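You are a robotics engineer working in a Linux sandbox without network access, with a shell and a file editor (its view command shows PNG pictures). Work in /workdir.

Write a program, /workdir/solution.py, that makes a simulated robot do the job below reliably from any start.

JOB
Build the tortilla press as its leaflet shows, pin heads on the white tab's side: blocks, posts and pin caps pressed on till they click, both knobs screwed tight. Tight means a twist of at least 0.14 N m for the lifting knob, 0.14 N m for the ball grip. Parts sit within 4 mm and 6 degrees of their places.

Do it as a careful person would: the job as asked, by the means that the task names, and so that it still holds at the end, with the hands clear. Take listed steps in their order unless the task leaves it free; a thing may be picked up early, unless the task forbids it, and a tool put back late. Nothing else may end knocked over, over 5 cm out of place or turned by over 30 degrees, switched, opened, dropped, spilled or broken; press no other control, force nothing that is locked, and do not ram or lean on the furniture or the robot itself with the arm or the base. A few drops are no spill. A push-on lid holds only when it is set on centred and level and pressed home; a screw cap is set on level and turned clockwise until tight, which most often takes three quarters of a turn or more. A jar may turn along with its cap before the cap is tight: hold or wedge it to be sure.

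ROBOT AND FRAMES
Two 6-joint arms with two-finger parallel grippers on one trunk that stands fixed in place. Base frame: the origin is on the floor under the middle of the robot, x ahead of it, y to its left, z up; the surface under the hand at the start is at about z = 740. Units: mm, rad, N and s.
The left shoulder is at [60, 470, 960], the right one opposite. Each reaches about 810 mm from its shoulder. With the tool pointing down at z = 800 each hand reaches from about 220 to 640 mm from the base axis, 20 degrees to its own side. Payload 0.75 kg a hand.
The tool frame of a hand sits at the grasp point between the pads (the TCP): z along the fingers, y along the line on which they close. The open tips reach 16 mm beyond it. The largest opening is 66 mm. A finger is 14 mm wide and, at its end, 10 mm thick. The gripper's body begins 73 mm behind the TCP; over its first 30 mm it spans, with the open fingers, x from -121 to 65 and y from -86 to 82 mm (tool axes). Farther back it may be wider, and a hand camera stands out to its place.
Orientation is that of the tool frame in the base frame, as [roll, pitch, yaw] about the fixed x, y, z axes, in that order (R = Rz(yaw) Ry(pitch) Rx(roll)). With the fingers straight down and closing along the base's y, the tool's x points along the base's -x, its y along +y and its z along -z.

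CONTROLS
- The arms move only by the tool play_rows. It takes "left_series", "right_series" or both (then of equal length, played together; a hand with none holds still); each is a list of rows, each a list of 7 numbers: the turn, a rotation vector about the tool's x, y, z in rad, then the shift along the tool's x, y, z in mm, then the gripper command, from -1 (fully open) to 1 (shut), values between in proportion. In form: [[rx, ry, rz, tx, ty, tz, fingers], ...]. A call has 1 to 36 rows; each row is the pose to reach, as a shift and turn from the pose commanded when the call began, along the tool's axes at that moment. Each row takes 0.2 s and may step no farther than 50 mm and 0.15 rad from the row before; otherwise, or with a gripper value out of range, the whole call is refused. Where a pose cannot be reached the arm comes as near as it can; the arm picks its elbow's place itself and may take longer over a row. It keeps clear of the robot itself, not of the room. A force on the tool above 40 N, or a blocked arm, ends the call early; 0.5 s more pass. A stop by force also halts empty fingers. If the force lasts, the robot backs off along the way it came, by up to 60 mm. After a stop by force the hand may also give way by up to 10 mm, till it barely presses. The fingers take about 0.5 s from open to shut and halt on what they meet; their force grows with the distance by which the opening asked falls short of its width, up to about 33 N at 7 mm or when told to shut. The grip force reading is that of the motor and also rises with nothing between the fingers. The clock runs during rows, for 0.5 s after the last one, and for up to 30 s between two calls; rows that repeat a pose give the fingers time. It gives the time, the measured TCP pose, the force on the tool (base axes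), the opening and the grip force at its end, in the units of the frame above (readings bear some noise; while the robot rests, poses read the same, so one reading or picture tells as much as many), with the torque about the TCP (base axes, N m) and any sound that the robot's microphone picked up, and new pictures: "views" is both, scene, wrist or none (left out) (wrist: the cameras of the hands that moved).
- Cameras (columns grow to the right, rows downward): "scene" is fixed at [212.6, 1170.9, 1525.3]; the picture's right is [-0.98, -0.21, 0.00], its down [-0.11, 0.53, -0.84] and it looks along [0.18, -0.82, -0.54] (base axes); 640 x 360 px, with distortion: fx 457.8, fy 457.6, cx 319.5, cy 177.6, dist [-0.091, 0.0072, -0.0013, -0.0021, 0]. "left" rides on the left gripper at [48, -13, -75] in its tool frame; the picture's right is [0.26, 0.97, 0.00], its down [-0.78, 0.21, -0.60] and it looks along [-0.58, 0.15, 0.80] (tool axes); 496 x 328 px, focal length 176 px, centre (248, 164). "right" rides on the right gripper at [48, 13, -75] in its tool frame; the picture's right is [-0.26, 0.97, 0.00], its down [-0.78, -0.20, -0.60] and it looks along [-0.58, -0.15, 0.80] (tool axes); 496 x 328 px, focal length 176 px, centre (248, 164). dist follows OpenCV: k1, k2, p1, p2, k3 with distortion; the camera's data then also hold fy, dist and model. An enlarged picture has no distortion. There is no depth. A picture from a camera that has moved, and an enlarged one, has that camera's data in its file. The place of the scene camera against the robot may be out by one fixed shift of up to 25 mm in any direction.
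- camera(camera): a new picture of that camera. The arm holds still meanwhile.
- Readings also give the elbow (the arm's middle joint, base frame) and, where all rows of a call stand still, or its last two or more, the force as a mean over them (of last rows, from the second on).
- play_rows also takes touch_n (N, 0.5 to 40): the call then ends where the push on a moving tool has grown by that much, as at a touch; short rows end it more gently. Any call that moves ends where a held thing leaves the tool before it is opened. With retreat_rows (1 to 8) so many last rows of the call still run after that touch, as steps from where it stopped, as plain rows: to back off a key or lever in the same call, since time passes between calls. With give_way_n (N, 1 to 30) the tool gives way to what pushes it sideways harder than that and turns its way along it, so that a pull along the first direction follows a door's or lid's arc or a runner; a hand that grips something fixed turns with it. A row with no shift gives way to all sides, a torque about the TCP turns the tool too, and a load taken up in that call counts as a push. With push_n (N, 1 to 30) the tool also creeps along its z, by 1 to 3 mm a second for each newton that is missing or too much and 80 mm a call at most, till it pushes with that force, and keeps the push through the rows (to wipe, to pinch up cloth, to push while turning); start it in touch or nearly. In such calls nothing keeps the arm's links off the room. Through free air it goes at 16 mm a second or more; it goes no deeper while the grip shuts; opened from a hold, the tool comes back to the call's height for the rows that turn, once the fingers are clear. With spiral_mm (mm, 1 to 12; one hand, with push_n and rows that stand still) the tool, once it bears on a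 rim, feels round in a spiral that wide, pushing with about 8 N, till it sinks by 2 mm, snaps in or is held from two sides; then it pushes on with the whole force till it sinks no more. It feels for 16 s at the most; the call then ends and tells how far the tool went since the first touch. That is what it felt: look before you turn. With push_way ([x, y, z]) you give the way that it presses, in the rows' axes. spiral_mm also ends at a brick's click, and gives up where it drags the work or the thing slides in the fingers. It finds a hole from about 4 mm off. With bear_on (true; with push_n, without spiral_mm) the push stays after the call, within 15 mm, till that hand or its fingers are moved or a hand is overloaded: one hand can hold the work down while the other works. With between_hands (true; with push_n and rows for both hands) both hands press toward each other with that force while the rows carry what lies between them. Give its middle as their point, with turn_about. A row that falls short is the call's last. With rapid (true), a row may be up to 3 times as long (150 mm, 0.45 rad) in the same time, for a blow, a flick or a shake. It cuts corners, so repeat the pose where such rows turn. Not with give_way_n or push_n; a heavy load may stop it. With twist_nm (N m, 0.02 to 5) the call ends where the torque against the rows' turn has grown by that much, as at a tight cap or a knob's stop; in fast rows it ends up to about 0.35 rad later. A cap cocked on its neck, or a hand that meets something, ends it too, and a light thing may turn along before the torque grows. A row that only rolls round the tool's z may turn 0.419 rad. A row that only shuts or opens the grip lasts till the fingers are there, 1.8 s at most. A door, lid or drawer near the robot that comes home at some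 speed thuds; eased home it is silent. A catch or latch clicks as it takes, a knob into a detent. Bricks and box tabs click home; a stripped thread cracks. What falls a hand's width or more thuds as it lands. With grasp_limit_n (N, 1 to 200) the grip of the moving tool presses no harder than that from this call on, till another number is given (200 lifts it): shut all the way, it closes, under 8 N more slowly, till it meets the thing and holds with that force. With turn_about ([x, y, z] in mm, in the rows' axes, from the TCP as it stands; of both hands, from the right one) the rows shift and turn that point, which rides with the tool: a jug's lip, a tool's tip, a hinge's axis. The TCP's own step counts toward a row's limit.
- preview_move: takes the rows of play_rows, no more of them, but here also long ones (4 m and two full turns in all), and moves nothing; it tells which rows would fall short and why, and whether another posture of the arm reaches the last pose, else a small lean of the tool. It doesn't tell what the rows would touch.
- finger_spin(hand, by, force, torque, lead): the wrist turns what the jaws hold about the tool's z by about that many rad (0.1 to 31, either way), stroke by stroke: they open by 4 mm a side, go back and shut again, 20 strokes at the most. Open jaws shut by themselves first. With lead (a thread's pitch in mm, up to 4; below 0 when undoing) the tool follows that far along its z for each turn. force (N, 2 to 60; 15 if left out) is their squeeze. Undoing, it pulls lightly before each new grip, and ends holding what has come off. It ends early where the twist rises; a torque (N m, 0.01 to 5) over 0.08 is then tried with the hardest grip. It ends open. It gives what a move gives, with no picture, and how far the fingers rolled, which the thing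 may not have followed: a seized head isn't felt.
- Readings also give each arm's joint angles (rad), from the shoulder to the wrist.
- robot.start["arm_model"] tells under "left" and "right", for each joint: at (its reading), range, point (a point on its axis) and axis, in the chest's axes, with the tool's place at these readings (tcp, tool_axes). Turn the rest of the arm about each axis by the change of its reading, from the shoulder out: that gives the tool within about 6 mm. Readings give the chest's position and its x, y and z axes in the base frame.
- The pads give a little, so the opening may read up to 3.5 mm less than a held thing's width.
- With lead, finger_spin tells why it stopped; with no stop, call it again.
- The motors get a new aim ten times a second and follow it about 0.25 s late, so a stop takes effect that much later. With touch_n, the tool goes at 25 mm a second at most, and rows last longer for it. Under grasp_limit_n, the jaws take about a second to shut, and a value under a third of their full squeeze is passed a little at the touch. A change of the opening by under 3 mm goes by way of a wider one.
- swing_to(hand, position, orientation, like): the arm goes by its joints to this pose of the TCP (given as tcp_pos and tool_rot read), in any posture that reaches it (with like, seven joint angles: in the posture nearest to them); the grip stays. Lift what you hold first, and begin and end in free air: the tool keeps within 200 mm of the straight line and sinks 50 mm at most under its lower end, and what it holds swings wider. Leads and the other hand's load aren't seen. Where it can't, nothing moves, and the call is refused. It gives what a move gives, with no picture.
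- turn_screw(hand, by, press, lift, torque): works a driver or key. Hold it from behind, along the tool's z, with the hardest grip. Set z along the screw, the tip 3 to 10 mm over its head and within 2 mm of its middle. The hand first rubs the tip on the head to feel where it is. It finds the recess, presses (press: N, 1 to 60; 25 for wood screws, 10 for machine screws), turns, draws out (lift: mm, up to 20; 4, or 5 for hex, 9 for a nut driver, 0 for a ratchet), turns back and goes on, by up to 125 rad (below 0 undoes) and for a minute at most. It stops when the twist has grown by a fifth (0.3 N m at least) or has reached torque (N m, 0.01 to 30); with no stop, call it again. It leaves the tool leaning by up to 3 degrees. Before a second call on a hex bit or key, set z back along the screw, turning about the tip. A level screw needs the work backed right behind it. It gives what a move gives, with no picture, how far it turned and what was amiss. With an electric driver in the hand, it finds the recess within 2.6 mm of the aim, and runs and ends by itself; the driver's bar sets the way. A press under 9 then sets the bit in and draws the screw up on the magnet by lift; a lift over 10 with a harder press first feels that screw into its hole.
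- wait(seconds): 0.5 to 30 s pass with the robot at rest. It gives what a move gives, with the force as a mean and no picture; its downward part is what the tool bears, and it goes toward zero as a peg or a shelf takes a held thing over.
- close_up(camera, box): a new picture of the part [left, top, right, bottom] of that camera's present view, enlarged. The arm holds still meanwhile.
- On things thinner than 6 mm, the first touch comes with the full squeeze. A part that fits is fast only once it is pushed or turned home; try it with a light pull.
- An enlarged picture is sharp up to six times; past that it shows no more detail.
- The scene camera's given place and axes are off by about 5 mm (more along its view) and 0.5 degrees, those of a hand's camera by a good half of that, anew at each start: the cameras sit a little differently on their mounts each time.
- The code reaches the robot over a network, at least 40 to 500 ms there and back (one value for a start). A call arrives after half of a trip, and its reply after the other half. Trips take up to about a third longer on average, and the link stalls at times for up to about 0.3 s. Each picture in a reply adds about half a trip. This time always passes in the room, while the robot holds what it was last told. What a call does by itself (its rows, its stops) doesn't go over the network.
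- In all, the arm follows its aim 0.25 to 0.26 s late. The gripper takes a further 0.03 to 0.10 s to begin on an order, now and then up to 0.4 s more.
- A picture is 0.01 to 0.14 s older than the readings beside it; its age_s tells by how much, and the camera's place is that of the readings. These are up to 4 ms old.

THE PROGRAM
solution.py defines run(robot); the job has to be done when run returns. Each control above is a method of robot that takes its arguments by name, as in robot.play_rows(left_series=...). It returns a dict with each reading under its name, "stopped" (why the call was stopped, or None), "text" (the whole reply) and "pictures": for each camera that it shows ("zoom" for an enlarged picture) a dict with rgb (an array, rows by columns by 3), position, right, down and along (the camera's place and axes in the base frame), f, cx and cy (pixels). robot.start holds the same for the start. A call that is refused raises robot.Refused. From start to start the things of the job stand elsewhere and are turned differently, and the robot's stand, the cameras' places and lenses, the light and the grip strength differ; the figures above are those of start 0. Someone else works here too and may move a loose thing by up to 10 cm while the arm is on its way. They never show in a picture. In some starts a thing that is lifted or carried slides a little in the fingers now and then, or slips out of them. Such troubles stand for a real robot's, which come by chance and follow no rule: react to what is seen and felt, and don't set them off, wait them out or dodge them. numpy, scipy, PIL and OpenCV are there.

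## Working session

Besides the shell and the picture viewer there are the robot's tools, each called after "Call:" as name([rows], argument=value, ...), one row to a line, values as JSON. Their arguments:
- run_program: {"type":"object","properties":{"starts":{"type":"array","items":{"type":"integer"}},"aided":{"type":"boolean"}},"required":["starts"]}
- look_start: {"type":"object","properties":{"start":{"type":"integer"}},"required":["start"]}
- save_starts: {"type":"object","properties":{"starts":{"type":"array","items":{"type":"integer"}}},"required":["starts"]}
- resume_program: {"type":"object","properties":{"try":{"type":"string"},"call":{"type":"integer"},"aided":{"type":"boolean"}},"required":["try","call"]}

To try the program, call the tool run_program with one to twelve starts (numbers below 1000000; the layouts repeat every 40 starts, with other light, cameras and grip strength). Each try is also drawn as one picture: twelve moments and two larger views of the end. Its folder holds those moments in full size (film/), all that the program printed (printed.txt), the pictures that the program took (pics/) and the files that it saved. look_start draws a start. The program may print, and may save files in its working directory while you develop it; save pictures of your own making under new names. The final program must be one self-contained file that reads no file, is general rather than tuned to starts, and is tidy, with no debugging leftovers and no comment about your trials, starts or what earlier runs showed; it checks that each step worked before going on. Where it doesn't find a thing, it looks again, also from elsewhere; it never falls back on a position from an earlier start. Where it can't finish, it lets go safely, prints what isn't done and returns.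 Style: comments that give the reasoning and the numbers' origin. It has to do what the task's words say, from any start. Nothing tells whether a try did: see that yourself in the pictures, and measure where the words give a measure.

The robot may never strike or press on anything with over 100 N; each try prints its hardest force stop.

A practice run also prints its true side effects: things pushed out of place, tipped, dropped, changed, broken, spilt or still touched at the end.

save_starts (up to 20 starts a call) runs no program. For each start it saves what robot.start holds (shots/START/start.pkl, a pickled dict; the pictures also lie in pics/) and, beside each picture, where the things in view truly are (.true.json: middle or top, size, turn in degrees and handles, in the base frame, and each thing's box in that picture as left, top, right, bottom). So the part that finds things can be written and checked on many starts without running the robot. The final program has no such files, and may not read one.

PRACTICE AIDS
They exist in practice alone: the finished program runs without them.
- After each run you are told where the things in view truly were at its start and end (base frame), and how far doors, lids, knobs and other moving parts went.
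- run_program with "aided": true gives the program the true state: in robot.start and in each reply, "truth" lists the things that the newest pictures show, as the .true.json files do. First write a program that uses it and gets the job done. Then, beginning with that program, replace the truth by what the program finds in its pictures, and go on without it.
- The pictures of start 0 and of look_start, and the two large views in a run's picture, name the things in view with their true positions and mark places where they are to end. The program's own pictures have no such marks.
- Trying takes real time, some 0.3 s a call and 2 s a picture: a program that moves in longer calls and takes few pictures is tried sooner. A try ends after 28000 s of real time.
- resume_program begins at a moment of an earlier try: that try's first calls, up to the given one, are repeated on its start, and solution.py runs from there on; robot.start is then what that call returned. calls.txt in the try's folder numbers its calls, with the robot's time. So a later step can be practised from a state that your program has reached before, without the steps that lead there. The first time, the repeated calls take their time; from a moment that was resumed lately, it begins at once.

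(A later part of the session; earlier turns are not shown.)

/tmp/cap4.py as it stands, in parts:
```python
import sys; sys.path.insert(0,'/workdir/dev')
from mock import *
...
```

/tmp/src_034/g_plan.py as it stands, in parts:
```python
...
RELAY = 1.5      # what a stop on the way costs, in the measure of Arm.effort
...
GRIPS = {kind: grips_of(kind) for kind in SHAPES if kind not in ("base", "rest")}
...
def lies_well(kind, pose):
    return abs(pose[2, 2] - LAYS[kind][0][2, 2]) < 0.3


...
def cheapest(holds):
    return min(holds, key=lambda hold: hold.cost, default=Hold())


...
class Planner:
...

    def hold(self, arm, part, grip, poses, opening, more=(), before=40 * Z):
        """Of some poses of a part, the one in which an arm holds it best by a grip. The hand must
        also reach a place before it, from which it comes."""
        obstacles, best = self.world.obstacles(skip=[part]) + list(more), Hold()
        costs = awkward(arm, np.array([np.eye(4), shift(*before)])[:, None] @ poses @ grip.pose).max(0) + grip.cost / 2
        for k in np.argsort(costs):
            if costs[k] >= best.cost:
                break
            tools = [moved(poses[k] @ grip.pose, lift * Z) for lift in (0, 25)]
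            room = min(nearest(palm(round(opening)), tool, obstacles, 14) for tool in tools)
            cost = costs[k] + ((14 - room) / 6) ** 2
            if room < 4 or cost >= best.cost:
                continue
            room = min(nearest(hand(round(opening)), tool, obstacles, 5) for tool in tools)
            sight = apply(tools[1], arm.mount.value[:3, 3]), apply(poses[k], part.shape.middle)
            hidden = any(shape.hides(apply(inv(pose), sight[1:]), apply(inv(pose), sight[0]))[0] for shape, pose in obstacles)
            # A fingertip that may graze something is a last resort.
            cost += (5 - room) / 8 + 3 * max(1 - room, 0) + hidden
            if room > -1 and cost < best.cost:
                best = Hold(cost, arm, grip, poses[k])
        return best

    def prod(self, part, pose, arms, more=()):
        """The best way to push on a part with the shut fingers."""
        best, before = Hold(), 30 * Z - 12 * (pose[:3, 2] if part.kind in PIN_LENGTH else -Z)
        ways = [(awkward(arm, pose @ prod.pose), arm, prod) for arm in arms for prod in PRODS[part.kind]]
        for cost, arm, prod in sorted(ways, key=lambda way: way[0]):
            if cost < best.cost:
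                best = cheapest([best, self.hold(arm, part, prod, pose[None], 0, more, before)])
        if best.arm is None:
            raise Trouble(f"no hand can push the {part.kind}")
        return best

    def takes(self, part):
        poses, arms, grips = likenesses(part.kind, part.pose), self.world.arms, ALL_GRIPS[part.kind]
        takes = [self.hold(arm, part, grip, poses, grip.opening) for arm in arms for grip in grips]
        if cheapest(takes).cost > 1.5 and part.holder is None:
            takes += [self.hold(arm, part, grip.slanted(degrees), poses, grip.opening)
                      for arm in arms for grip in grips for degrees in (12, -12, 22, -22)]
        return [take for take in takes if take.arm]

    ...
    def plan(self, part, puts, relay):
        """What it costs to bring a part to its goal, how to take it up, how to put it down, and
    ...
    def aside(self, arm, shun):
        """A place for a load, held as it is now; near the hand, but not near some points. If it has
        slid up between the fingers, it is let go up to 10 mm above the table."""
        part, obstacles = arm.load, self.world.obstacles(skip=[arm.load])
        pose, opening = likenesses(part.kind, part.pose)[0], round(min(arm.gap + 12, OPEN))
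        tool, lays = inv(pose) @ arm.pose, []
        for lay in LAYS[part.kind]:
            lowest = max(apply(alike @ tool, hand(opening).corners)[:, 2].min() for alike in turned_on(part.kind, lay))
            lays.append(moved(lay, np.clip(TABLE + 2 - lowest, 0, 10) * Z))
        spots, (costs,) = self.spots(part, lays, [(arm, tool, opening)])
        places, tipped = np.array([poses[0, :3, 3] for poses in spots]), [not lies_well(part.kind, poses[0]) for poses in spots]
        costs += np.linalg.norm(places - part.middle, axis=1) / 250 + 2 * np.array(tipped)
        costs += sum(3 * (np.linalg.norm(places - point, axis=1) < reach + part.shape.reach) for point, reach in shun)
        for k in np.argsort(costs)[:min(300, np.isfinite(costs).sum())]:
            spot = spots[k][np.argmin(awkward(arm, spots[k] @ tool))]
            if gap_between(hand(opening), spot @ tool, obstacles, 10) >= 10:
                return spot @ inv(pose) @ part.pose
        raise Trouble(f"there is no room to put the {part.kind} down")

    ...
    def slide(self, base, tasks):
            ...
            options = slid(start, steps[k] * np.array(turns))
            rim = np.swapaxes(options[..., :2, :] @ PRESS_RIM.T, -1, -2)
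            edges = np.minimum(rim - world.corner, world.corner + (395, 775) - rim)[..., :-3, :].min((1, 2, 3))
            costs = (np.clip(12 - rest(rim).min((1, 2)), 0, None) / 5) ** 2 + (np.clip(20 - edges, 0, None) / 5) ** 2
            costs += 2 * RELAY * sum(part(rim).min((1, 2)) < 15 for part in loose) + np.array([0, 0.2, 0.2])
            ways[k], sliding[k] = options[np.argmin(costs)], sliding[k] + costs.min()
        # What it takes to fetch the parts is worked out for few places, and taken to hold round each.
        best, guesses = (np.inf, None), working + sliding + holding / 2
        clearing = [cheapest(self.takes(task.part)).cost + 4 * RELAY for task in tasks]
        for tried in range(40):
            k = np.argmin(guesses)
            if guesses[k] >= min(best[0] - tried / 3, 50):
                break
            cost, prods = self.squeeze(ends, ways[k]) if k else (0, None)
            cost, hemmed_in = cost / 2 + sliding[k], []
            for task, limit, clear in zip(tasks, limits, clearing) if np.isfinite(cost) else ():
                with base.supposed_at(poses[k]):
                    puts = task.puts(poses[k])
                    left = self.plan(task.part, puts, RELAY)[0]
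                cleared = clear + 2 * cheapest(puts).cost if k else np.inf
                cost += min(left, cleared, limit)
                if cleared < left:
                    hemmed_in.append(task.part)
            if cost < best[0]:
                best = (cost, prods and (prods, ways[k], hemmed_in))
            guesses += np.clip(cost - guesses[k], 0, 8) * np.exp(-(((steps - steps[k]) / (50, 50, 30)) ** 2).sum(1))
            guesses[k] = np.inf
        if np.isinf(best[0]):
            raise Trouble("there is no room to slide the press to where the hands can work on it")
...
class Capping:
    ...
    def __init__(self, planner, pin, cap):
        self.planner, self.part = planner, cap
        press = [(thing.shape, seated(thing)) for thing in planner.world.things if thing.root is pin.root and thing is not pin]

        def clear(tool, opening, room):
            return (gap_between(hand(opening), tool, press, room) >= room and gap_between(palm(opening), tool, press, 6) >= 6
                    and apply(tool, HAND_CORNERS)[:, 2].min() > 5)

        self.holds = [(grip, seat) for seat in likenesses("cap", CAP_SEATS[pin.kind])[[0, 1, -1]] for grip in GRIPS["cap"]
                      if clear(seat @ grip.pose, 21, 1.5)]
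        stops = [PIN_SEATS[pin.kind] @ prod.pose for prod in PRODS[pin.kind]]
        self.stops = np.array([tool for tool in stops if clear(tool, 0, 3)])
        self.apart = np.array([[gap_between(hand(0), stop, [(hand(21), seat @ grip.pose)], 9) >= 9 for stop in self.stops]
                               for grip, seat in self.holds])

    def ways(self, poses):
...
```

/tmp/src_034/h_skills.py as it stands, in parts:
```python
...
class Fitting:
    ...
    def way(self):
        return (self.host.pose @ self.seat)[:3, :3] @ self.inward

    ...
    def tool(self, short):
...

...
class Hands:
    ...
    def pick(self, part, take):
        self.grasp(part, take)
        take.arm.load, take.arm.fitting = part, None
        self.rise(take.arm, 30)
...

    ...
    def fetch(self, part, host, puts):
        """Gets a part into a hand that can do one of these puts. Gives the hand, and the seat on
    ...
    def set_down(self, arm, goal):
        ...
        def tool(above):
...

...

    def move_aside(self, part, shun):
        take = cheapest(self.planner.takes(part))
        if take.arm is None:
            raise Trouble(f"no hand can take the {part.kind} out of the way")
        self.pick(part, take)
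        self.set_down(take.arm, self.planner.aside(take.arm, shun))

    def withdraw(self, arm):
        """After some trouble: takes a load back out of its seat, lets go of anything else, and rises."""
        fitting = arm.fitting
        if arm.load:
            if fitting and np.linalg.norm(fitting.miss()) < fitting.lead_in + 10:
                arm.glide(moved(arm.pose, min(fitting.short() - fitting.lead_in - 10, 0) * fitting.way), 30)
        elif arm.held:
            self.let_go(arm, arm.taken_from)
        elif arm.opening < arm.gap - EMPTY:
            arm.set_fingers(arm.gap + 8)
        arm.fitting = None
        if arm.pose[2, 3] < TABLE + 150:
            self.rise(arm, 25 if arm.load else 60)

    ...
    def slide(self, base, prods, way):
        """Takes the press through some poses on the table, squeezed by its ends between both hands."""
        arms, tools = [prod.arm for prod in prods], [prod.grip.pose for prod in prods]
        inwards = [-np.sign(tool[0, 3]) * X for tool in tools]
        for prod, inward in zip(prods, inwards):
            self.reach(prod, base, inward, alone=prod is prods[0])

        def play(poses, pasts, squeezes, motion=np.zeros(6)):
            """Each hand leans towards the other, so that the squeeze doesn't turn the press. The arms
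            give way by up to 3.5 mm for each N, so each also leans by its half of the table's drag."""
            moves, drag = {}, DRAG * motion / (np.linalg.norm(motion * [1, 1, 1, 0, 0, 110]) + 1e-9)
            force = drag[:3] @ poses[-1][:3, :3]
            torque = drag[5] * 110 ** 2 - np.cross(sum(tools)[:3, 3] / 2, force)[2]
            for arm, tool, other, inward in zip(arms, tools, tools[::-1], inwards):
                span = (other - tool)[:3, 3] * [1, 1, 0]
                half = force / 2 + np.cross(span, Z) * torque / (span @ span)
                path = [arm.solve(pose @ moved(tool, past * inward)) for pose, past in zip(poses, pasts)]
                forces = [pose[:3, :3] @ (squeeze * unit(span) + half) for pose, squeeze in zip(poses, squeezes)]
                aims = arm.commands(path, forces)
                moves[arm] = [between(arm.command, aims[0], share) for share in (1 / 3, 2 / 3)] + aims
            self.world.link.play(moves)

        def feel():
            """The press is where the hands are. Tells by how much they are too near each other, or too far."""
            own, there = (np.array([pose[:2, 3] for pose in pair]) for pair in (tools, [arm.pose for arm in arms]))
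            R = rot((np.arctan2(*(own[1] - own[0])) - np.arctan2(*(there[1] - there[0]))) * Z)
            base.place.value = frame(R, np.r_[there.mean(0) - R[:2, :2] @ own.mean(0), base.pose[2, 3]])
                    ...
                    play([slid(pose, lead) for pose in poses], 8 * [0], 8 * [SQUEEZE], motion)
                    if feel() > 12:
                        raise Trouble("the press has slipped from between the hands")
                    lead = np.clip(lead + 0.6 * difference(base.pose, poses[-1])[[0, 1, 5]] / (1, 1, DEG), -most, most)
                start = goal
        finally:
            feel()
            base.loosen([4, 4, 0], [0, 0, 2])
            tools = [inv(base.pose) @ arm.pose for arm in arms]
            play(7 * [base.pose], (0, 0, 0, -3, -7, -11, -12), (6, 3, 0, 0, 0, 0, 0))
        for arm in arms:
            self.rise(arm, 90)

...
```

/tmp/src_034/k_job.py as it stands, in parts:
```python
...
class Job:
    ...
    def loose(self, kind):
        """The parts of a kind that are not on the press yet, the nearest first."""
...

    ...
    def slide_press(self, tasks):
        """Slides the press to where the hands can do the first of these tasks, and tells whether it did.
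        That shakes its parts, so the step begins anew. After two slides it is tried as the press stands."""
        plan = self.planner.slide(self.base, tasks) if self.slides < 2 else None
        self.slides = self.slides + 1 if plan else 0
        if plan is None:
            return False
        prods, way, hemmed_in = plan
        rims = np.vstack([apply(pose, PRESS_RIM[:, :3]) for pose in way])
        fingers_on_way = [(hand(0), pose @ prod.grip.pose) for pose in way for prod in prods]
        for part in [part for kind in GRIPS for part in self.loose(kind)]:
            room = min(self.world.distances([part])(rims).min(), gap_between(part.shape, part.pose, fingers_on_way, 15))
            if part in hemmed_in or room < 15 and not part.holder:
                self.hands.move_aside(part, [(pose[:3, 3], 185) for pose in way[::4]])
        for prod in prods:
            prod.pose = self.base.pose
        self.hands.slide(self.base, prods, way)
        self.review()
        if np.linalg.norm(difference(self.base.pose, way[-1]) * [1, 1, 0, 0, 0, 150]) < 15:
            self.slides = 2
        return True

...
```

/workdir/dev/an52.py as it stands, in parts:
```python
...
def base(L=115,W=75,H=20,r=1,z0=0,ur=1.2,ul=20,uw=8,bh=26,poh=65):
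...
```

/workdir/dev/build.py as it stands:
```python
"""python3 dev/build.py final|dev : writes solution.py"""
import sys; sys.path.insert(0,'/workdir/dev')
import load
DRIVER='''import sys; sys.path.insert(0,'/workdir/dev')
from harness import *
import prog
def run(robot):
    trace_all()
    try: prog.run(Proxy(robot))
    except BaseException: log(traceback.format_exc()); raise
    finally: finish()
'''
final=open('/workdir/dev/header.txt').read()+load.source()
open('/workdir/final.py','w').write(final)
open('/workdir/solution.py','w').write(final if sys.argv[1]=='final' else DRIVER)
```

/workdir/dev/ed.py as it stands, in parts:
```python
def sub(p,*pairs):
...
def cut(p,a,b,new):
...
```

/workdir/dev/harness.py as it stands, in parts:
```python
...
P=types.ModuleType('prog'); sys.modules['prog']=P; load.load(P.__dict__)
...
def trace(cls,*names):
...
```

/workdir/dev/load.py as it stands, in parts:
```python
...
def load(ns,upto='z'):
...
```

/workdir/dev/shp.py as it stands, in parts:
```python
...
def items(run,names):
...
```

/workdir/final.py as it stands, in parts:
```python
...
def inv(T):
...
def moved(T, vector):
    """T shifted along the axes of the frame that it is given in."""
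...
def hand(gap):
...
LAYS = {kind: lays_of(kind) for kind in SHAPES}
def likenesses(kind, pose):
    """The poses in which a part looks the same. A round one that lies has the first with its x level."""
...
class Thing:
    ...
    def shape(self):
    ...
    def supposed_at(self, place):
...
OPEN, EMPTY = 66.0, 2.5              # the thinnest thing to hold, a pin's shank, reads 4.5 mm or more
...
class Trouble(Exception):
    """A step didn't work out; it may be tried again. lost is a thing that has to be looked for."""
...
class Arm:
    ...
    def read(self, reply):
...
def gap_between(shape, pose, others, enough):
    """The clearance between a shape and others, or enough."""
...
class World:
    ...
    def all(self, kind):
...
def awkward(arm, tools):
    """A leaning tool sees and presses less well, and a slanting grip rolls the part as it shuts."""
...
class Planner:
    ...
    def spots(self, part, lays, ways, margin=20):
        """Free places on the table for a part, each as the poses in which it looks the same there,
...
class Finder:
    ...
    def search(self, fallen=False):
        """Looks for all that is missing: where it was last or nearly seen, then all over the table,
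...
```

```bash
cd /workdir; cat > /tmp/sl.py <<'EOF'
import re,glob,sys
for f in sorted(sum([glob.glob(f'/workdir/runs/{r}_start*/trace.txt') for r in sys.argv[1:]],[])):
    L=open(f).read().split('\n'); i=0
    for i,l in enumerate(L):
        if 'SLIDE to' in l:
            z={}; out=[]; res=''
            for m in L[i+1:i+400]:
                if 'close_in' in m: 
                    g=re.search(r'close_in (\w+) \[([^\]]*)\]',m); z[g[1]]=float(g[2].split()[2])
                if ' both ' in m:
                    a=re.findall(r"\('(\w+)', array\(\[[^\]]*\]\), array\(\[([^\]]*)\]\)",m); out.append([round(float(p.split(',')[2])-z[s]) for s,p in a])
                if 'reviewed' in m or 'TROUBLE' in m: res=m[m.find('base'):] if 'reviewed' in m else m[14:70]; break
            print(f.split('/')[-2],l.split()[0],re.search(r'to (.*) via',l)[1],'L',[o[0] for o in out],'R',[o[1] for o in out],res)
EOF
python3 /tmp/sl.py 032 033 034
```

```text
032_start10 657 [449.  173.2] -31.0 L [1, 4, 4, 4] R [1, -3, -4, -3] base [459.4 166.6] -37.2
032_start13 776 [345.1 -46.8] -73.6 L [2, 7, 14] R [2, 6, 2] ## TROUBLE Trouble('the robot refused: row 1 steps farth
032_start15 539 [326.3 -50.3] -84.4 L [1, 3, 6, 6] R [0, 2, 3, 1] ## TROUBLE Trouble('the base is not where it was') see_w
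032_start16 592 [361.9  76.1] -79.6 L [0, 0, 1, 1] R [0, 4, 4, 2] base [370.7  83.9] -78.1
032_start4 758 [373.5   5.3] 83.0 L [2, 3, 3, 2] R [1, 3, 2, -1] ## TROUBLE Trouble('the base is not where it was') see_w
032_start4 1563 [434.9  22.5] 34.6 L [1, -3, -2] R [1, 2, 3] base [436.3  31.3] 37.4
032_start6 651 [429.5 186.3] -29.9 L [0, 3, 3, 4] R [2, -2, -6, -7] base [431.1 172.8] -34.5
032_start7 621 [393.4 110.3] -52.8 L [0, 2, 1] R [0, -2, -3] base [402.1 105.3] -57.8
032_start9 543 [426.5 178.2] -29.1 L [0, 3, 3, 3] R [2, -2, -3, -1] base [434.2 169.2] -34.4
033_start1 548 [398.  107.2] -51.3 L [1, 2, 2, 2, 3, 5] R [1, 2, 2, 2, 2, 1] base [396.7 105.8] -50.6
033_start12 254 [358.9 165.9] -92.1 L [0, 0, 0, 0, 0, -1] R [1, 4, 5, 6, 6, 6] base [357.1 168. ] -92.8
033_start12 581 [417.6 107.6] -52.9 L [-1, 1, 2, 3, 2, 3, 4, 4] R [1, 1, 2, 3, 2, 2, 2, 0] base [414.1 104. ] -52.2
033_start17 514 [428.6 187.1] -30.0 L [2, 2, 3, 3, 3, 4, 4, 5] R [2, 2, 4, 4, 4, 4, 4, 3] base [427.  183.1] -31.2
033_start19 571 [415.2 108.8] -44.3 L [0, 1, 1, 2, 3, 3] R [2, 2, 3, 3, 3, 3] base [414.4 106. ] -44.2
033_start7 555 [412.1 110.9] -42.4 L [1, 2, 3, 3, 4, 5] R [1, 3, 3, 3, 3, 2] base [413. 110.] -42.8
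034_start0 588 [403.1 113.1] -43.6 L [0, 1, 2, 4, 4, 5] R [2, 2, 3, 4, 3, 3] base [400.  108.3] -43.1
034_start11 559 [398.8  97.7] -54.0 L [0, 0, 0, 0, 0, -1] R [1, 3, 6, 7, 4, 5] base [398.9  96.8] -55.8
034_start13 851 [394.5 109.2] -59.6 L [-1, -1, -1, 0, 0, 3, 3, 3] R [2, 2, 2, 3, 3, 3, 3, 2] base [394.2 106.1] -58.8
034_start2 576 [415.1 111.2] -41.0 L [0, 2, 2, 3, 3, 2] R [1, 4, 4, 4, 3, 3] base [416.  107.4] -41.1
034_start3 322 [358.6 201.8] -90.9 L [2, 1, 1, 0, 0, -1] R [1, 3, 4, 3, 4, 4] base [359.3 204.3] -91.8
034_start3 676 [420.8 144.3] -31.8 L [1, 2, 2, 5, 5, 5, 5, 6] R [2, 2, 3, 3, 2, 2, 1, 0] base [417.9 140.3] -31.5
034_start4 257 [372.4 205. ] 93.2 L [0, -1, -2, -1, -2] R [5, 4, 7, 14, 14] ## TROUBLE Trouble('the press has slipped from between t
034_start4 709 [358.   18.1] 91.6 L [0, 0, 1, 1, 2, 3, 4, 6] R [2, 0, 2, 3, 3, 2, 2, 1] ## TROUBLE Trouble('the base is not where it was') see_w
034_start4 777 [358.3  26.3] 93.1 L [0, 1, 2, 2] R [1, 2, 4, 3] base [365.1  28.7] 92.4
034_start5 541 [427.1 111.6] -40.7 L [1, 4, 4, 4, 4, 4] R [0, 4, 4, 4, 3, 3] base [424.  106.2] -40.9
034_start8 642 [375.9  60. ] 109.3 L [-1, -1, 0, 0, 1, 2] R [0, 1, 2, 2, 2, 3] base [376.4  62. ] 108.0
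```

```bash
cd /workdir; cat > /tmp/e1.py <<'EOF'
import sys; sys.path.insert(0,'/workdir/dev')
from ed import *
sub('src/h_skills.py',
'''        inwards = [-np.sign(tool[0, 3]) * X for tool in tools]
''','''        inwards, sinks = [-np.sign(tool[0, 3]) * X for tool in tools], np.zeros(2)
''',
'''            for arm, tool, other, inward in zip(arms, tools, tools[::-1], inwards):
''','''            for arm, tool, other, inward, sink in zip(arms, tools, tools[::-1], inwards, sinks):
''',
'''pose @ moved(tool, past * inward)) for''','''pose @ moved(tool, past * inward - sink * Z)) for''',
'''            self.world.link.play(moves)

        def feel''','''            self.world.link.play(moves)
            # A hand that climbs by 14 mm slips over the board's edge, so it is aimed that much lower.
            climbed = np.array([(arm.pose - base.pose @ tool)[2, 3] for arm, tool in zip(arms, tools)])
            sinks[:] = np.clip(sinks + 0.5 * (climbed - 1), 0, 7)

        def feel''',
'''            tools = [inv(base.pose) @ arm.pose for arm in arms]
''','''            tools, sinks[:] = [inv(base.pose) @ arm.pose for arm in arms], 0
''')
sub('src/g_plan.py',
'''    def hold(self, arm, part, grip, poses, opening, more=(), before=40 * Z):
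        """Of some poses of a part, the one in which an arm holds it best by a grip. The hand must
        also reach a place before it, from which it comes."""''',
'''    def hold(self, arm, part, grip, poses, opening, more=(), before=40 * Z, above=25 * Z):
        """Of some poses of a part, the one in which an arm holds it best by a grip. The hand must
        also reach a place before it, from which it comes, and have room at a place above it."""''',
'''[moved(poses[k] @ grip.pose, lift * Z) for lift in (0, 25)]''','''[moved(poses[k] @ grip.pose, lift) for lift in (0 * Z, above)]''',
'''pose[None], 0, more, before)])''','''pose[None], 0, more, before, before)])''',
'''        self.apart = np.array([[gap_between(hand(0), stop, [(hand(21), seat @ grip.pose)], 9) >= 9 for stop in self.stops]
                               for grip, seat in self.holds])
''','''        self.apart = np.array([[all(gap_between(hand(0), moved(stop, before), [(hand(21), seat @ grip.pose)], 9) >= 9
                                    for before in (0 * Z, (0, -12, 30))) for stop in self.stops] for grip, seat in self.holds])
''')
EOF
python3 /tmp/e1.py; python3 /tmp/cap4.py 4 "(263,-254)" | sed 's/np.float64//g' | cut -c1-170 | head -16; (python3 dev/mock.py 4 8 0 1 2 3 5 6 7 9 > /tmp/m1.txt 2>&1 &) ; python3 dev/mock.py 10 11 12 13 14 15 16 17 18 19 > /tmp/m2.txt 2>&1; cat /tmp/m1.txt /tmp/m2.txt
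```

```text
long pin 0.6244888558708604
left 0.31 [314.93 -65.48 788.46] [ 0.41  0.02 -0.91] [-0.91 -0.04 -0.41] ((1.24), array([-0.25,  0.4 , -0.88]), array([-0.47,  0.75,  0.47]), (13.439683135637154)) 0.14
left 0.34 [313.41 -65.55 788.18] [ 0.56  0.02 -0.83] [-0.83 -0.03 -0.56] ((1.1), array([-0., -0., -1.]), array([-1.  , -0.04,  0.  ]), (23.79334903473716)) 0.18
right 1.17 [315.09 -69.22 787.97] [ 0.4   0.25 -0.88] [-0.92  0.07 -0.39] ((1.91), array([ 0.02, -0.47, -0.88]), array([-0.04,  0.88, -0.47]), (12.195297092981605)) 0.03
right 1.25 [313.56 -69.21 787.7 ] [ 0.55  0.24 -0.8 ] [-0.83  0.11 -0.54] ((1.91), array([ 0.02, -0.47, -0.88]), array([-0.04,  0.88, -0.47]), (29.676194245552438)) 0.03
short pin 1.5368520934611178
right 0.77 [318.37 115.08 825.97] [ 0.4   0.25 -0.88] [-0.92  0.07 -0.39] ((1.23), array([-0.4 , -0.25, -0.88]), array([-0.75, -0.47,  0.47]), (19.261709182568097)) 0.14
right 0.83 [316.85 115.09 825.7 ] [ 0.55  0.24 -0.8 ] [-0.83  0.11 -0.54] ((1.1), array([-0.2 , -0.13, -0.97]), array([-0.82, -0.52,  0.24]), (20.910250949702515)) 0.18
left 0.9 [316.69 118.75 826.18] [ 0.56  0.02 -0.83] [-0.83 -0.03 -0.56] ((2.62), array([-0.03,  0.67, -0.74]), array([ 0.03, -0.74, -0.67]), (9.720184501757132)) 0.01
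right 0.97 [315.74 115.2  825.11] [ 0.66  0.22 -0.72] [-0.75  0.14 -0.65] ((1.0), array([-0., -0., -1.]), array([-0.84, -0.54,  0.  ]), (23.651652371197343)) 0.21
right 1.08 [320.36 115.25 825.63] [ 0.2   0.26 -0.94] [ 0.98 -0.01  0.2 ] ((1.51), array([-0.56, -0.36, -0.74]), array([ 0.63,  0.4 , -0.67]), (21.27405975740345)) 0.16
left 1.11 [315.6  118.71 825.57] [ 0.67  0.03 -0.74] [-0.74 -0.03 -0.67] ((2.43), array([-0.03,  0.67, -0.74]), array([ 0.03, -0.74, -0.67]), (17.185353161241963)) 0.01
left 1.53 [316.54 122.42 825.7 ] [ 0.57 -0.19 -0.8 ] [-0.82 -0.18 -0.54] ((2.43), array([-0.03,  0.67, -0.74]), array([ 0.03, -0.74, -0.67]), (10.999718628727663)) 0.01
left 1.8 [315.45 122.22 825.11] [ 0.68 -0.16 -0.72] [-0.74 -0.2  -0.65] ((2.43), array([-0.03,  0.67, -0.74]), array([ 0.03, -0.74, -0.67]), (18.269422389225824)) 0.01
right 2.78 [315.6  118.71 825.57] [ 0.67  0.03 -0.74] [-0.74 -0.03 -0.67] ((1.0), array([-0., -0., -1.]), array([-1.  , -0.04,  0.  ]), (22.547460453099234)) 0.2
----
Still running in the background as job /tmp/bash_jobs.1000/0aa5f85f6ace (pid 8821).
```

```bash
cd /workdir; cat /tmp/m1.txt /tmp/m2.txt; grep -h 'SLIDE' /tmp/mock/{4,8,0,2,3,5,11,13}.txt | cut -c1-70
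```

```text
corner [ 233. -245.] base [428. 129.]
The tortilla press is built.
4 496 1085 cpu 46
corner [ 269. -251.] base [357. 122.]
The tortilla press is built.
8 503 1092 cpu 44
corner [ 245. -254.] base [390. 134.]
The tortilla press is built.
0 496 1079 cpu 48
corner [ 305. -239.] base [401. 105.]
The tortilla press is built.
1 547 1175 cpu 53
corner [ 245. -227.] base [405.  98.]
The tortilla press is built.
2 493 1093 cpu 49
corner [ 248. -245.] base [406. 100.]
The tortilla press is built.
3 520 1110 cpu 59
corner [ 257. -239.] base [395. 115.]
The tortilla press is built.
5 478 1036 cpu 52
corner [ 260. -260.] base [378. 107.]
The tortilla press is built.
6 508 1093 cpu 49
corner [ 230. -245.] base [418. 113.]
The tortilla press is built.
7 494 1071 cpu 54
corner [ 254. -251.] base [427. 119.]
The tortilla press is built.
9 495 1069 cpu 62
corner [ 278. -251.] base [451. 108.]
The tortilla press is built.
10 523 1139 cpu 52
corner [ 260. -260.] base [354.  96.]
The tortilla press is built.
11 497 1091 cpu 52
corner [ 200. -308.] base [352.  48.]
The tortilla press is built.
12 537 1166 cpu 63
corner [ 281. -206.] base [379. 157.]
The tortilla press is built.
13 491 1061 cpu 47
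corner [ 233. -131.] base [353. 224.]
The tortilla press is built.
14 529 1145 cpu 54
corner [ 215. -224.] base [352. 147.]
The tortilla press is built.
15 468 999 cpu 54
corner [ 254. -152.] base [395. 215.]
The tortilla press is built.
16 518 1111 cpu 60
corner [ 302. -263.] base [372. 122.]
The tortilla press is built.
17 502 1088 cpu 51
corner [305. -98.] base [421. 276.]
press cap 2 on: no hand can take the cap to its place
press cap 2 on: there is no room to put the ball down
press cap 2 on: there is no room to put the ball down
press cap 2 on: there is no room to put the ball down
press cap 2 on: there is no room to put the ball down
press cap 2 on: there is no room to put the ball down
press cap 2 on: there is no room to put the ball down
press cap 2 on: there is no room to put the ball down
clearing the right hand: there is no room to put the ball down
Not done: press cap 2 on; screw the ball grip tight; make sure of the blocks and posts; set plate and lever straight
18 315 665 cpu 69
corner [ 242. -266.] base [435. 104.]
The tortilla press is built.
19 493 1067 cpu 55
 114  251.8  SLIDE to [338. 209.] 93.0 via [383. 169.] [('left', array
 305  671.2  SLIDE to [368.  69.] 113.0 via [353. 139.] [('left', arra
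 291  638.4  SLIDE to [377.  62.] 100.0 via [367.  92.] [('left', arra
 280  602.2  SLIDE to [400. 114.] -44.0 via [395. 124.] [('left', arra
 278  603.6  SLIDE to [395.  98.] -51.0 via [400.  98.] [('left', arra
 302  632.0  SLIDE to [426. 180.] -31.0 via [416. 140.] [('left', arra
 263  556.4  SLIDE to [415. 115.] -40.0 via [405. 115.] [('left', arra
 279  599.8  SLIDE to [414. 116.] -44.0 via [384. 106.] [('left', arra
 307  656.2  SLIDE to [429. 157.] -41.0 via [404. 157.] [('left', arra
```

```bash
cd /workdir; grep -n '####\|SLIDE\|plan \|!!\|move_aside\|set_down\|reviewed' /tmp/mock/18.txt | sed -n '/step cap/,$p' | grep -v '^[0-9]*: *[0-9]* *[0-9.]*   plan' | cut -c1-260 | head -50; python3 - <<'EOF'
import json
d={}
for c in ('scene','left','right'):
    for t in json.load(open(f'/workdir/shots/18/pics/000_{c}.true.json'))['things']: d[t['name'],tuple(t['centre'])]=t
for k,t in d.items(): print(k,t['yaw'])
EOF
```

```text
351: 237  484.6 #### step cap
384: 237  484.6 plan cap21 14.5 right width 16.0  10.1/48 > 2.7/40 [382.5  37.  748. ]z[ 1. -0.  0.] False cpu 0.6
393: 244  500.0 set_down  right [382.5  37.  748. ]z[ 1. -0.  0.]
400: 249  509.2 plan cap21 1.4 left width 16  0.2/12 > 0.6/12 [449. 184. 812.]z[1. 0. 0.] True cpu 0.2
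429: 270  556.8 #### step cap
571: 270  556.8  move_aside  cap22 (([421. 276. 742.] 185) ([422.67 236.   742.  ] 185) ([424.33 196.   742.  ] 185) ([426. 156. 742.] 185))
580: 277  572.2   set_down  right [560.6 -69.1 758. ]z[0.59 0.81 0.  ]
587: 282  583.0  SLIDE to [431.  36.] -90.0 via [426. 156.] [('left', array([-127.,  -58.,   22.]), array([ 0.,  0., -1.]), np.float64(0.0)), ('right', array([129., -58.,  23.]), array([-0.67,  0.  , -0.74]), np.float64(0.8))]
619: 303  640.4  reviewed plate hole [-0.1 -0.2] tail [-0.1 -0.2] lever hole [-0. -0.] tail [-0. -0.] base [431.  36.] -90.0
620: 303  640.4 #### step cap
625: 303  640.4 plan cap22 inf
626: 303  640.4 #### TROUBLE Trouble('no hand can take the cap to its place') fetch:164 < cap:446
638: 304  641.6  reviewed plate hole [-0.1 -0.2] tail [-0.1 -0.2] lever hole [-0. -0.] tail [-0. -0.] base [431.  36.] -90.0
639: 304  641.6 #### step cap
780: 304  641.6  move_aside  ball17 (([431.  36. 742.] 185) ([429.33  39.33 742.  ] 185) ([427.67  42.67 742.  ] 185) ([426.  46. 742.] 185))
789: 311  657.8   !! Trouble('there is no room to put the ball down') 
790: 311  657.8  !! Trouble('there is no room to put the ball down') 
791: 311  657.8 #### TROUBLE Trouble('there is no room to put the ball down') aside:264 < move_aside:195 < slide_press:425 < cap:442
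796: 312  659.6  !! Trouble('there is no room to put the ball down') 
801: 313  661.4  !! Trouble('there is no room to put the ball down') 
806: 314  663.2  !! Trouble('there is no room to put the ball down') 
811: 315  665.0  !! Trouble('there is no room to put the ball down') 
815: 315  665.0  !! Trouble('there is no room to put the ball down') 
819: 315  665.0  !! Trouble('there is no room to put the ball down') 
('press base', (421.0, 276.0, 756.0)) -90.0
('pressing disc', (655.0, 534.0, 751.0)) 179.0
('top plate', (426.0, 520.0, 759.0)) 74.0
('press lever', (582.0, 285.0, 756.0)) -81.0
('long pin', (579.0, 91.0, 758.0)) 90.0
('short pin', (568.0, 57.0, 758.0)) 90.0
('hinge block', (355.0, 109.0, 753.0)) 80.0
('hinge block', (417.0, 73.0, 753.0)) -34.0
('lever post', (645.0, 151.0, 773.0)) 105.0
('lever post', (428.0, -38.0, 773.0)) 109.0
('pin cap', (575.0, 23.0, 757.0)) 90.0
('pin cap', (575.0, -11.0, 757.0)) 90.0
('lifting knob', (347.0, -2.0, 750.0)) -109.0
('ball grip', (644.0, -74.0, 759.0)) -27.0
('pin rest', (575.0, 40.0, 748.0)) -90.0
```

View /workdir/shots/18/pics/000_scene.png

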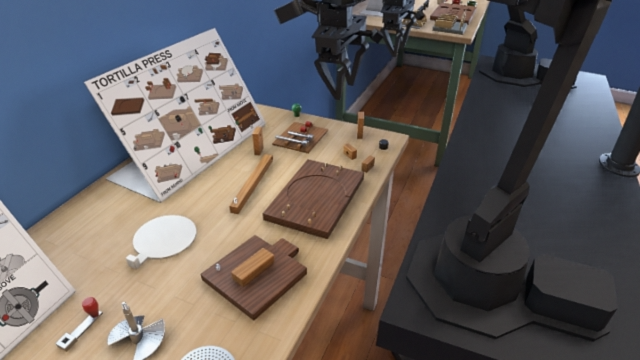

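```bash
cd /workdir; sed -n '778,792p' /tmp/mock/18.txt | cut -c1-200; cat > /tmp/as18.py <<'EOF'
import sys; sys.path.insert(0,'/workdir/dev')
from harness import *
import runpy
old=P.Planner.aside
def aside(self,arm,shun):
    try: return old(self,arm,shun)
    except P.Trouble:
        w=self.world; r=w.link.robot; w.link.robot=None; pickle.dump(w,open('/tmp/w18.pkl','wb')); os._exit(0)
P.Planner.aside=aside
sys.argv=['mock','18']; runpy.run_path('/workdir/dev/mock.py',run_name='__main__')
EOF
python3 /tmp/as18.py; cat > /tmp/as18b.py <<'EOF'
import sys; sys.path.insert(0,'/workdir/dev')
from harness import *
from prog import *
w=pickle.load(open('/tmp/w18.pkl','rb')); pl=Planner(w); arm=w.arms[1]; part=arm.load
print(arm.pose, part.pose)
pose, opening = likenesses(part.kind, part.pose)[0], round(min(arm.gap + 12, OPEN)); tool=inv(pose)@arm.pose
print(tool)
for margin in (20,8):
    spots,(costs,)=pl.spots(part,LAYS['ball'][:1],[(arm,tool,opening)],margin)
    print(margin,len(spots),np.isfinite(costs).sum())
    for s,c in zip(spots,costs):
        a=awkward(arm,s@tool).min()
        if np.isfinite(a): print(s[0,:2,3],np.round(a,1),np.round(c,1),end=' | ')
EOF
python3 /tmp/as18b.py
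```

```text
  [  0.     0.     1.   742.  ]
  [  0.     0.     0.     1.  ]]] (ball17))
 304  641.6  move_aside  ball17 (([431.  36. 742.] 185) ([429.33  39.33 742.  ] 185) ([427.67  42.67 742.  ] 185) ([426.  46. 742.] 185))
 304  641.6   grasp  ball17 Hold
 304  641.6    travel  left [ 330.  440. 1010.]z[ 0.  0. -1.]
 305  645.0    travel  right [639.5 -79.  827.6]z[ 0.45  0.5  -0.74]
 307  651.0    close_in right [639.5 -79.  803.6]z[ 0.45  0.5  -0.74] None 0.0/-0.0/0.0 [0. 0. 0.] trim [ 0. -0.  0. -0.  0.  0.] F [0. 0. 0.]
 308  653.2    close_in right [639.5 -79.  803.6]z[ 0.45  0.5  -0.74] None 0.0/-0.0/0.0 [0. 0. 0.] trim [ 0. -0.  0. -0.  0.  0.] F [0. 0. 0.]
 309  655.0    glide right [639.5 -79.  772.6]z[ 0.45  0.5  -0.74] left [0. 0. 0.] F [0. 0. 0.] 
 310  656.0    fingers right 0 gap 29.5
 311  657.8   glide right [639.5 -79.  802.6]z[ 0.45  0.5  -0.74] left [ 0.  0. -0.] F [0. 0. 0.] 
 311  657.8   !! Trouble('there is no room to put the ball down') 
 311  657.8  !! Trouble('there is no room to put the ball down') 
 311  657.8 #### TROUBLE Trouble('there is no room to put the ball down') aside:264 < move_aside:195 < slide_press:425 < cap:442
 311  657.8 recover 
[[ -0.5   -0.74   0.45 639.5 ]
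 [ -0.55   0.67   0.5  -78.98]
 [ -0.67   0.    -0.74 802.6 ]
 [  0.     0.     0.     1.  ]] [[  0.89   0.45   0.   643.98]
 [ -0.45   0.89   0.   -74.  ]
 [ -0.    -0.     1.   770.04]
 [  0.     0.     0.     1.  ]]
[[-0.19 -0.97  0.17 -1.73]
 [-0.72  0.26  0.65 -6.47]
 [-0.67  0.   -0.74 32.56]
 [ 0.    0.    0.    1.  ]]
20 254 0
8 288 3
[340. 187.] 0.9 1.6 | [365. 187.] 2.1 inf | [615. -63.] 0.5 1.3 | [640. -63.] 0.7 1.5 | 
```

```bash
cd /workdir; cat > /tmp/e2.py <<'EOF'
import sys; sys.path.insert(0,'/workdir/dev')
from ed import *
cut('src/g_plan.py','''        spots, (costs,) = self.spots(part, lays, [(arm, tool, opening)])
''','''        raise Trouble(f"there is no room to put the {part.kind} down")''',
'''        for margin in (20, 8):
            spots, (costs,) = self.spots(part, lays, [(arm, tool, opening)], margin)
            places, tipped = np.array([poses[0, :3, 3] for poses in spots]), [not lies_well(part.kind, poses[0]) for poses in spots]
            costs += np.linalg.norm(places - part.middle, axis=1) / 250 + 2 * np.array(tipped)
            costs += sum(3 * (np.linalg.norm(places - point, axis=1) < reach + part.shape.reach) for point, reach in shun)
            for k in np.argsort(costs)[:min(300, np.isfinite(costs).sum())]:
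                spot = spots[k][np.argmin(awkward(arm, spots[k] @ tool))]
                if gap_between(hand(opening), spot @ tool, obstacles, margin / 2) >= margin / 2:
                    return spot @ inv(pose) @ part.pose
''')
sub('src/g_plan.py',
'''        clearing = [cheapest(self.takes(task.part)).cost + 4 * RELAY for task in tasks]
''','',
'''            for task, limit, clear in zip(tasks, limits, clearing) if np.isfinite(cost) else ():''',
'''            for task, limit in zip(tasks, limits) if np.isfinite(cost) else ():''',
'''                cleared = clear + 2 * cheapest(puts).cost if k else np.inf
''','''                # Fetched before the slide and put aside, the part costs about three stops more.
                cleared = self.plan(task.part, puts, RELAY)[0] + 3 * RELAY if k and left > 4 * RELAY else np.inf
''')
cut('src/h_skills.py','''    def move_aside(self, part, shun):''','''    def withdraw(self, arm):''',
'''    def move_aside(self, part, host, puts, shun):
        """If it can be done, the part is put down by the hand and the grip for one of its later puts."""
        if np.isfinite(self.planner.plan(part, puts, RELAY)[0]):
            arm, _ = self.fetch(part, host, puts)
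        else:
            take = cheapest(self.planner.takes(part))
            if take.arm is None:
                raise Trouble(f"no hand can take the {part.kind} out of the way")
            arm = take.arm
            self.pick(part, take)
        self.set_down(arm, self.planner.aside(arm, shun))

''')
sub('src/k_job.py',
'''        for part in [part for kind in GRIPS for part in self.loose(kind)]:
''','''        with self.base.supposed_at(way[-1]):
            puts = {task.part: task.puts(way[-1]) for task in tasks}
        for part in [part for kind in GRIPS for part in self.loose(kind)]:
''',
'''self.hands.move_aside(part, [(pose''','''self.hands.move_aside(part, self.base, puts.get(part, []), [(pose''')
EOF
cat dev/ed.py; python3 /tmp/e2.py; sed -n '/def aside/,/def stroke/p' src/g_plan.py; python3 dev/mock.py 18 & python3 dev/mock.py 14 16; wait; for n in 18 14 16; do grep  '####\|SLIDE\|plan \|!!\|move_aside\|set_down\|reviewed' /tmp/mock/$n.txt | sed -n '/step cap/,$p' | grep -v '^ *[0-9]* *[0-9.]*   plan' | cut -c1-160; done
```

```text
def sub(p,*pairs):
    p='/workdir/'+p; s=open(p).read()
    for a,b in zip(pairs[::2],pairs[1::2]):
        assert s.count(a)==1,(p,a,s.count(a)); s=s.replace(a,b)
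    open(p,'w').write(s)
def cut(p,a,b,new):
    p='/workdir/'+p; s=open(p).read(); i=s.index(a); j=s.index(b,i+1) if b else len(s); open(p,'w').write(s[:i]+new+s[j:])
    def aside(self, arm, shun):
        """A place for a load, held as it is now; near the hand, but not near some points. If it has
        slid up between the fingers, it is let go up to 10 mm above the table."""
        part, obstacles = arm.load, self.world.obstacles(skip=[arm.load])
        pose, opening = likenesses(part.kind, part.pose)[0], round(min(arm.gap + 12, OPEN))
        tool, lays = inv(pose) @ arm.pose, []
        for lay in LAYS[part.kind]:
            lowest = max(apply(alike @ tool, hand(opening).corners)[:, 2].min() for alike in turned_on(part.kind, lay))
            lays.append(moved(lay, np.clip(TABLE + 2 - lowest, 0, 10) * Z))
        for margin in (20, 8):
            spots, (costs,) = self.spots(part, lays, [(arm, tool, opening)], margin)
            places, tipped = np.array([poses[0, :3, 3] for poses in spots]), [not lies_well(part.kind, poses[0]) for poses in spots]
            costs += np.linalg.norm(places - part.middle, axis=1) / 250 + 2 * np.array(tipped)
            costs += sum(3 * (np.linalg.norm(places - point, axis=1) < reach + part.shape.reach) for point, reach in shun)
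            for k in np.argsort(costs)[:min(300, np.isfinite(costs).sum())]:
                spot = spots[k][np.argmin(awkward(arm, spots[k] @ tool))]
                if gap_between(hand(opening), spot @ tool, obstacles, margin / 2) >= margin / 2:
                    return spot @ inv(pose) @ part.pose
        raise Trouble(f"there is no room to put the {part.kind} down")

    def stroke(self, part):
corner [ 233. -131.] base [353. 224.]
The tortilla press is built.
14 506 1093 cpu 67
corner [305. -98.] base [421. 276.]
The tortilla press is built.
18 469 988 cpu 73
corner [ 254. -152.] base [395. 215.]
The tortilla press is built.
16 518 1111 cpu 59
 237  484.6 #### step cap
 237  484.6 plan cap21 14.5 right width 16.0  10.1/48 > 2.7/40 [382.5  37.  748. ]z[ 1. -0.  0.] False cpu 0.7
 244  500.0 set_down  right [382.5  37.  748. ]z[ 1. -0.  0.]
 249  509.2 plan cap21 1.4 left width 16  0.2/12 > 0.6/12 [449. 184. 812.]z[1. 0. 0.] True cpu 0.2
 270  556.8 #### step cap
 270  556.8  move_aside  cap22 base8 (Hold Hold Hold Hold) (([421. 276. 742.] 185) ([422.67 236.   742.  ] 185) ([424.33 196.   742.  ] 185) ([426. 156. 742.] 1
 277  572.2   set_down  right [382.5  37.  748. ]z[ 1. -0.  0.]
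 289  598.2   set_down  left [619.4 230.9 748. ]z[-0.59  0.81  0.  ]
 294  609.8  SLIDE to [431.  36.] -90.0 via [426. 156.] [('left', array([-127.,  -58.,   22.]), array([ 0.,  0., -1.]), np.float64(0.0)), ('right', array([129.,
 314  667.6  reviewed plate hole [-0.1 -0.2] tail [-0.1 -0.2] lever hole [-0. -0.] tail [-0. -0.] base [431.  36.] -90.0
 314  667.6 #### step cap
 314  667.6 plan cap22 1.5 left width 16  0.0/12 > 0.7/19 [470. 128. 774.]z[ 1. -0.  0.] True cpu 0.1
 334  713.4 #### step knob ball lever
 334  713.4 plan ball17 5.7 right width 30  0.7/42 > 3.0/42 [340. 187. 740.]z[0. 0. 1.] False cpu 1.7
 341  729.6 set_down  right [340. 187. 740.]z[0. 0. 1.]
 346  740.8 plan ball17 0.0 left width 30  0.0/0 > 0.0/0 [431.  143.8 822. ]z[0. 0. 1.] True cpu 0.3
 432  899.6 reviewed plate hole [-0.1 -0.2] tail [-0.1 -0.2] lever hole [-0. -0.] tail [-0. -0.] base [431.  36.] -90.0
 433  900.8  reviewed plate hole [-0.1 -0.2] tail [-0.1 -0.2] lever hole [-0. -0.] tail [-0. -0.] base [431.  36.] -90.0
 442  924.0  reviewed plate hole [-0.1 -0.2] tail [-0.1 -0.2] lever hole [-0. -0.] tail [-0. -0.] base [431.  36.] -90.0
 451  952.0  reviewed plate hole [-0.1 -0.2] tail [-0.1 -0.2] lever hole [-0. -0.] tail [-0. -0.] base [431.  36.] -90.0
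 458  966.4  reviewed plate hole [-0.1 -0.2] tail [-0.1 -0.2] lever hole [-0. -0.] tail [-0. -0.] base [431.  36.] -90.0
 465  980.8  reviewed plate hole [-0.1 -0.2] tail [-0.1 -0.2] lever hole [-0. -0.] tail [-0. -0.] base [431.  36.] -90.0
 465  980.8 #### step finish
 466  982.0 reviewed plate hole [-0.1 -0.2] tail [-0.1 -0.2] lever hole [-0. -0.] tail [-0. -0.] base [431.  36.] -90.0
 467  983.2 reviewed plate hole [-0.1 -0.2] tail [-0.1 -0.2] lever hole [-0. -0.] tail [-0. -0.] base [431.  36.] -90.0
 468  984.4 reviewed plate hole [-0.1 -0.2] tail [-0.1 -0.2] lever hole [-0. -0.] tail [-0. -0.] base [431.  36.] -90.0
 263  552.8 #### step cap
 263  552.8 plan cap21 3.3 right width 16  0.8/34 > 0.3/34 [349.1 -25.4 748. ]z[-0.81  0.59  0.  ] False cpu 0.8
 270  569.8 set_down  right [349.1 -25.4 748. ]z[-0.81  0.59  0.  ]
 275  584.2 plan cap21 0.6 left width 16  0.0/12 > 0.3/12 [388.9 134.8 812. ]z[1.   0.09 0.  ] True cpu 0.2
 297  640.6 #### step cap
 297  640.6  SLIDE to [343.  64.] -85.0 via [343. 224.] [('left', array([-127.,  -58.,   22.]), array([ 0.,  0., -1.]), np.float64(0.2)), ('right', array([128.,
 316  694.6  reviewed plate hole [-0.2 -0.2] tail [-0.2 -0.2] lever hole [-0. -0.] tail [-0. -0.] base [343.  64.] -85.0
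 316  694.6 #### step cap
 316  694.6 plan cap22 7.8 right width 16  1.0/12 > 0.1/12 [260.5 -96.  748. ]z[ 1. -0.  0.] False cpu 0.7
 323  710.2 set_down  right [260.5 -96.  748. ]z[ 1. -0.  0.]
 328  720.4 plan cap22 5.7 left width 16  1.4/12 > 0.1/12 [368.  421.5 748. ]z[0. 1. 0.] False cpu 0.6
 335  737.4 set_down  left [368.  421.5 748. ]z[-0.  1.  0.]
 340  749.2 plan cap22 1.3 left width 16  0.3/34 > 0.5/34 [373.8 159.  774. ]z[1.   0.09 0.  ] True cpu 0.1
 360  792.2 #### step knob ball lever
 360  792.2 plan ball17 6.0 right width 30  0.5/42 > 0.8/42 [593.   4. 740.]z[0. 0. 1.] False cpu 0.8
 367  807.8 set_down  right [593.   4. 740.]z[0. 0. 1.]
 372  817.0 plan ball17 4.2 left width 30  0.7/42 > 0.5/42 [368. 254. 740.]z[0. 0. 1.] False cpu 0.7
 379  833.8 set_down  left [368. 254. 740.]z[0. 0. 1.]
 384  846.4 plan ball17 0.0 left width 30  0.0/0 > 0.0/0 [333.6 171.4 822. ]z[0. 0. 1.] True cpu 0.2
 469 1000.0 reviewed plate hole [-0.2 -0.2] tail [-0.2 -0.2] lever hole [-0. -0.] tail [-0. -0.] base [343.  64.] -85.0
 470 1001.2  reviewed plate hole [-0.2 -0.2] tail [-0.2 -0.2] lever hole [-0. -0.] tail [-0. -0.] base [343.  64.] -85.0
 479 1029.2  reviewed plate hole [-0.2 -0.2] tail [-0.2 -0.2] lever hole [-0. -0.] tail [-0. -0.] base [343.  64.] -85.0
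 488 1057.2  reviewed plate hole [-0.2 -0.2] tail [-0.2 -0.2] lever hole [-0. -0.] tail [-0. -0.] base [343.  64.] -85.0
 495 1072.4  reviewed plate hole [-0.2 -0.2] tail [-0.2 -0.2] lever hole [-0. -0.] tail [-0. -0.] base [343.  64.] -85.0
 502 1086.0  reviewed plate hole [-0.2 -0.2] tail [-0.2 -0.2] lever hole [-0. -0.] tail [-0. -0.] base [343.  64.] -85.0
 502 1086.0 #### step finish
 503 1087.2 reviewed plate hole [-0.2 -0.2] tail [-0.2 -0.2] lever hole [-0. -0.] tail [-0. -0.] base [343.  64.] -85.0
 504 1088.4 reviewed plate hole [-0.2 -0.2] tail [-0.2 -0.2] lever hole [-0. -0.] tail [-0. -0.] base [343.  64.] -85.0
 505 1089.6 reviewed plate hole [-0.2 -0.2] tail [-0.2 -0.2] lever hole [-0. -0.] tail [-0. -0.] base [343.  64.] -85.0
 276  576.0 #### step cap
 276  576.0 plan cap21 3.7 right width 16  0.8/34 > 0.4/34 [395.1 -21.4 748. ]z[-0.81  0.59  0.  ] False cpu 0.5
 283  593.4 set_down  right [395.1 -21.4 748. ]z[-0.81  0.59  0.  ]
 289  609.2 plan cap21 0.7 left width 16  0.1/12 > 0.3/12 [423. 123. 812.]z[1. 0. 0.] True cpu 0.3
 311  665.2 #### step cap
 311  665.2  SLIDE to [345.  75.] -90.0 via [370. 145.] [('left', array([-127.,  -58.,   22.]), array([ 0.,  0., -1.]), np.float64(0.0)), ('right', array([128.,
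 328  714.2  reviewed plate hole [-0.1 -0.2] tail [-0.1 -0.2] lever hole [-0. -0.] tail [-0. -0.] base [345.  75.] -90.0
 328  714.2 #### step cap
 328  714.2 plan cap22 7.8 right width 16  0.7/24 > 0.2/24 [281.5 -92.  748. ]z[ 1. -0.  0.] False cpu 0.6
 335  729.8 set_down  right [281.5 -92.  748. ]z[ 1. -0.  0.]
 340  740.0 plan cap22 5.6 left width 16  0.6/24 > 0.2/24 [389.  400.5 748. ]z[0. 1. 0.] False cpu 0.7
 347  757.2 set_down  left [389.  400.5 748. ]z[0. 1. 0.]
 352  768.8 plan cap22 1.8 left width 16  0.3/34 > 0.7/34 [384. 167. 774.]z[ 1. -0.  0.] True cpu 0.2
 372  812.8 #### step knob ball lever
 372  812.8 plan ball17 4.5 right width 30  0.0/12 > 0.0/12 [314. -92. 740.]z[0. 0. 1.] False cpu 0.9
 379  827.6 set_down  right [314. -92. 740.]z[0. 0. 1.]
 384  835.8 plan ball17 3.8 left width 30  0.8/12 > 0.0/12 [389. 258. 740.]z[0. 0. 1.] False cpu 0.8
 391  853.0 set_down  left [389. 258. 740.]z[0. 0. 1.]
 396  864.4 plan ball17 0.0 left width 30  0.0/0 > 0.0/0 [345.  182.8 822. ]z[0. 0. 1.] True cpu 0.3
 481 1020.0 reviewed plate hole [-0.1 -0.2] tail [-0.1 -0.2] lever hole [-0. -0.] tail [-0. -0.] base [345.  75.] -90.0
 482 1021.2  reviewed plate hole [-0.1 -0.2] tail [-0.1 -0.2] lever hole [-0. -0.] tail [-0. -0.] base [345.  75.] -90.0
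 491 1048.6  reviewed plate hole [-0.1 -0.2] tail [-0.1 -0.2] lever hole [-0. -0.] tail [-0. -0.] base [345.  75.] -90.0
 500 1076.0  reviewed plate hole [-0.1 -0.2] tail [-0.1 -0.2] lever hole [-0. -0.] tail [-0. -0.] base [345.  75.] -90.0
 507 1090.8  reviewed plate hole [-0.1 -0.2] tail [-0.1 -0.2] lever hole [-0. -0.] tail [-0. -0.] base [345.  75.] -90.0
 514 1104.4  reviewed plate hole [-0.1 -0.2] tail [-0.1 -0.2] lever hole [-0. -0.] tail [-0. -0.] base [345.  75.] -90.0
 514 1104.4 #### step finish
 515 1105.6 reviewed plate hole [-0.1 -0.2] tail [-0.1 -0.2] lever hole [-0. -0.] tail [-0. -0.] base [345.  75.] -90.0
 516 1106.8 reviewed plate hole [-0.1 -0.2] tail [-0.1 -0.2] lever hole [-0. -0.] tail [-0. -0.] base [345.  75.] -90.0
 517 1108.0 reviewed plate hole [-0.1 -0.2] tail [-0.1 -0.2] lever hole [-0. -0.] tail [-0. -0.] base [345.  75.] -90.0
```

```bash
cd /workdir; python3 dev/build.py final; python3 -c "import solution"; rm -rf /tmp/src_035; cp -r src /tmp/src_035
```

```text
(no output)
```

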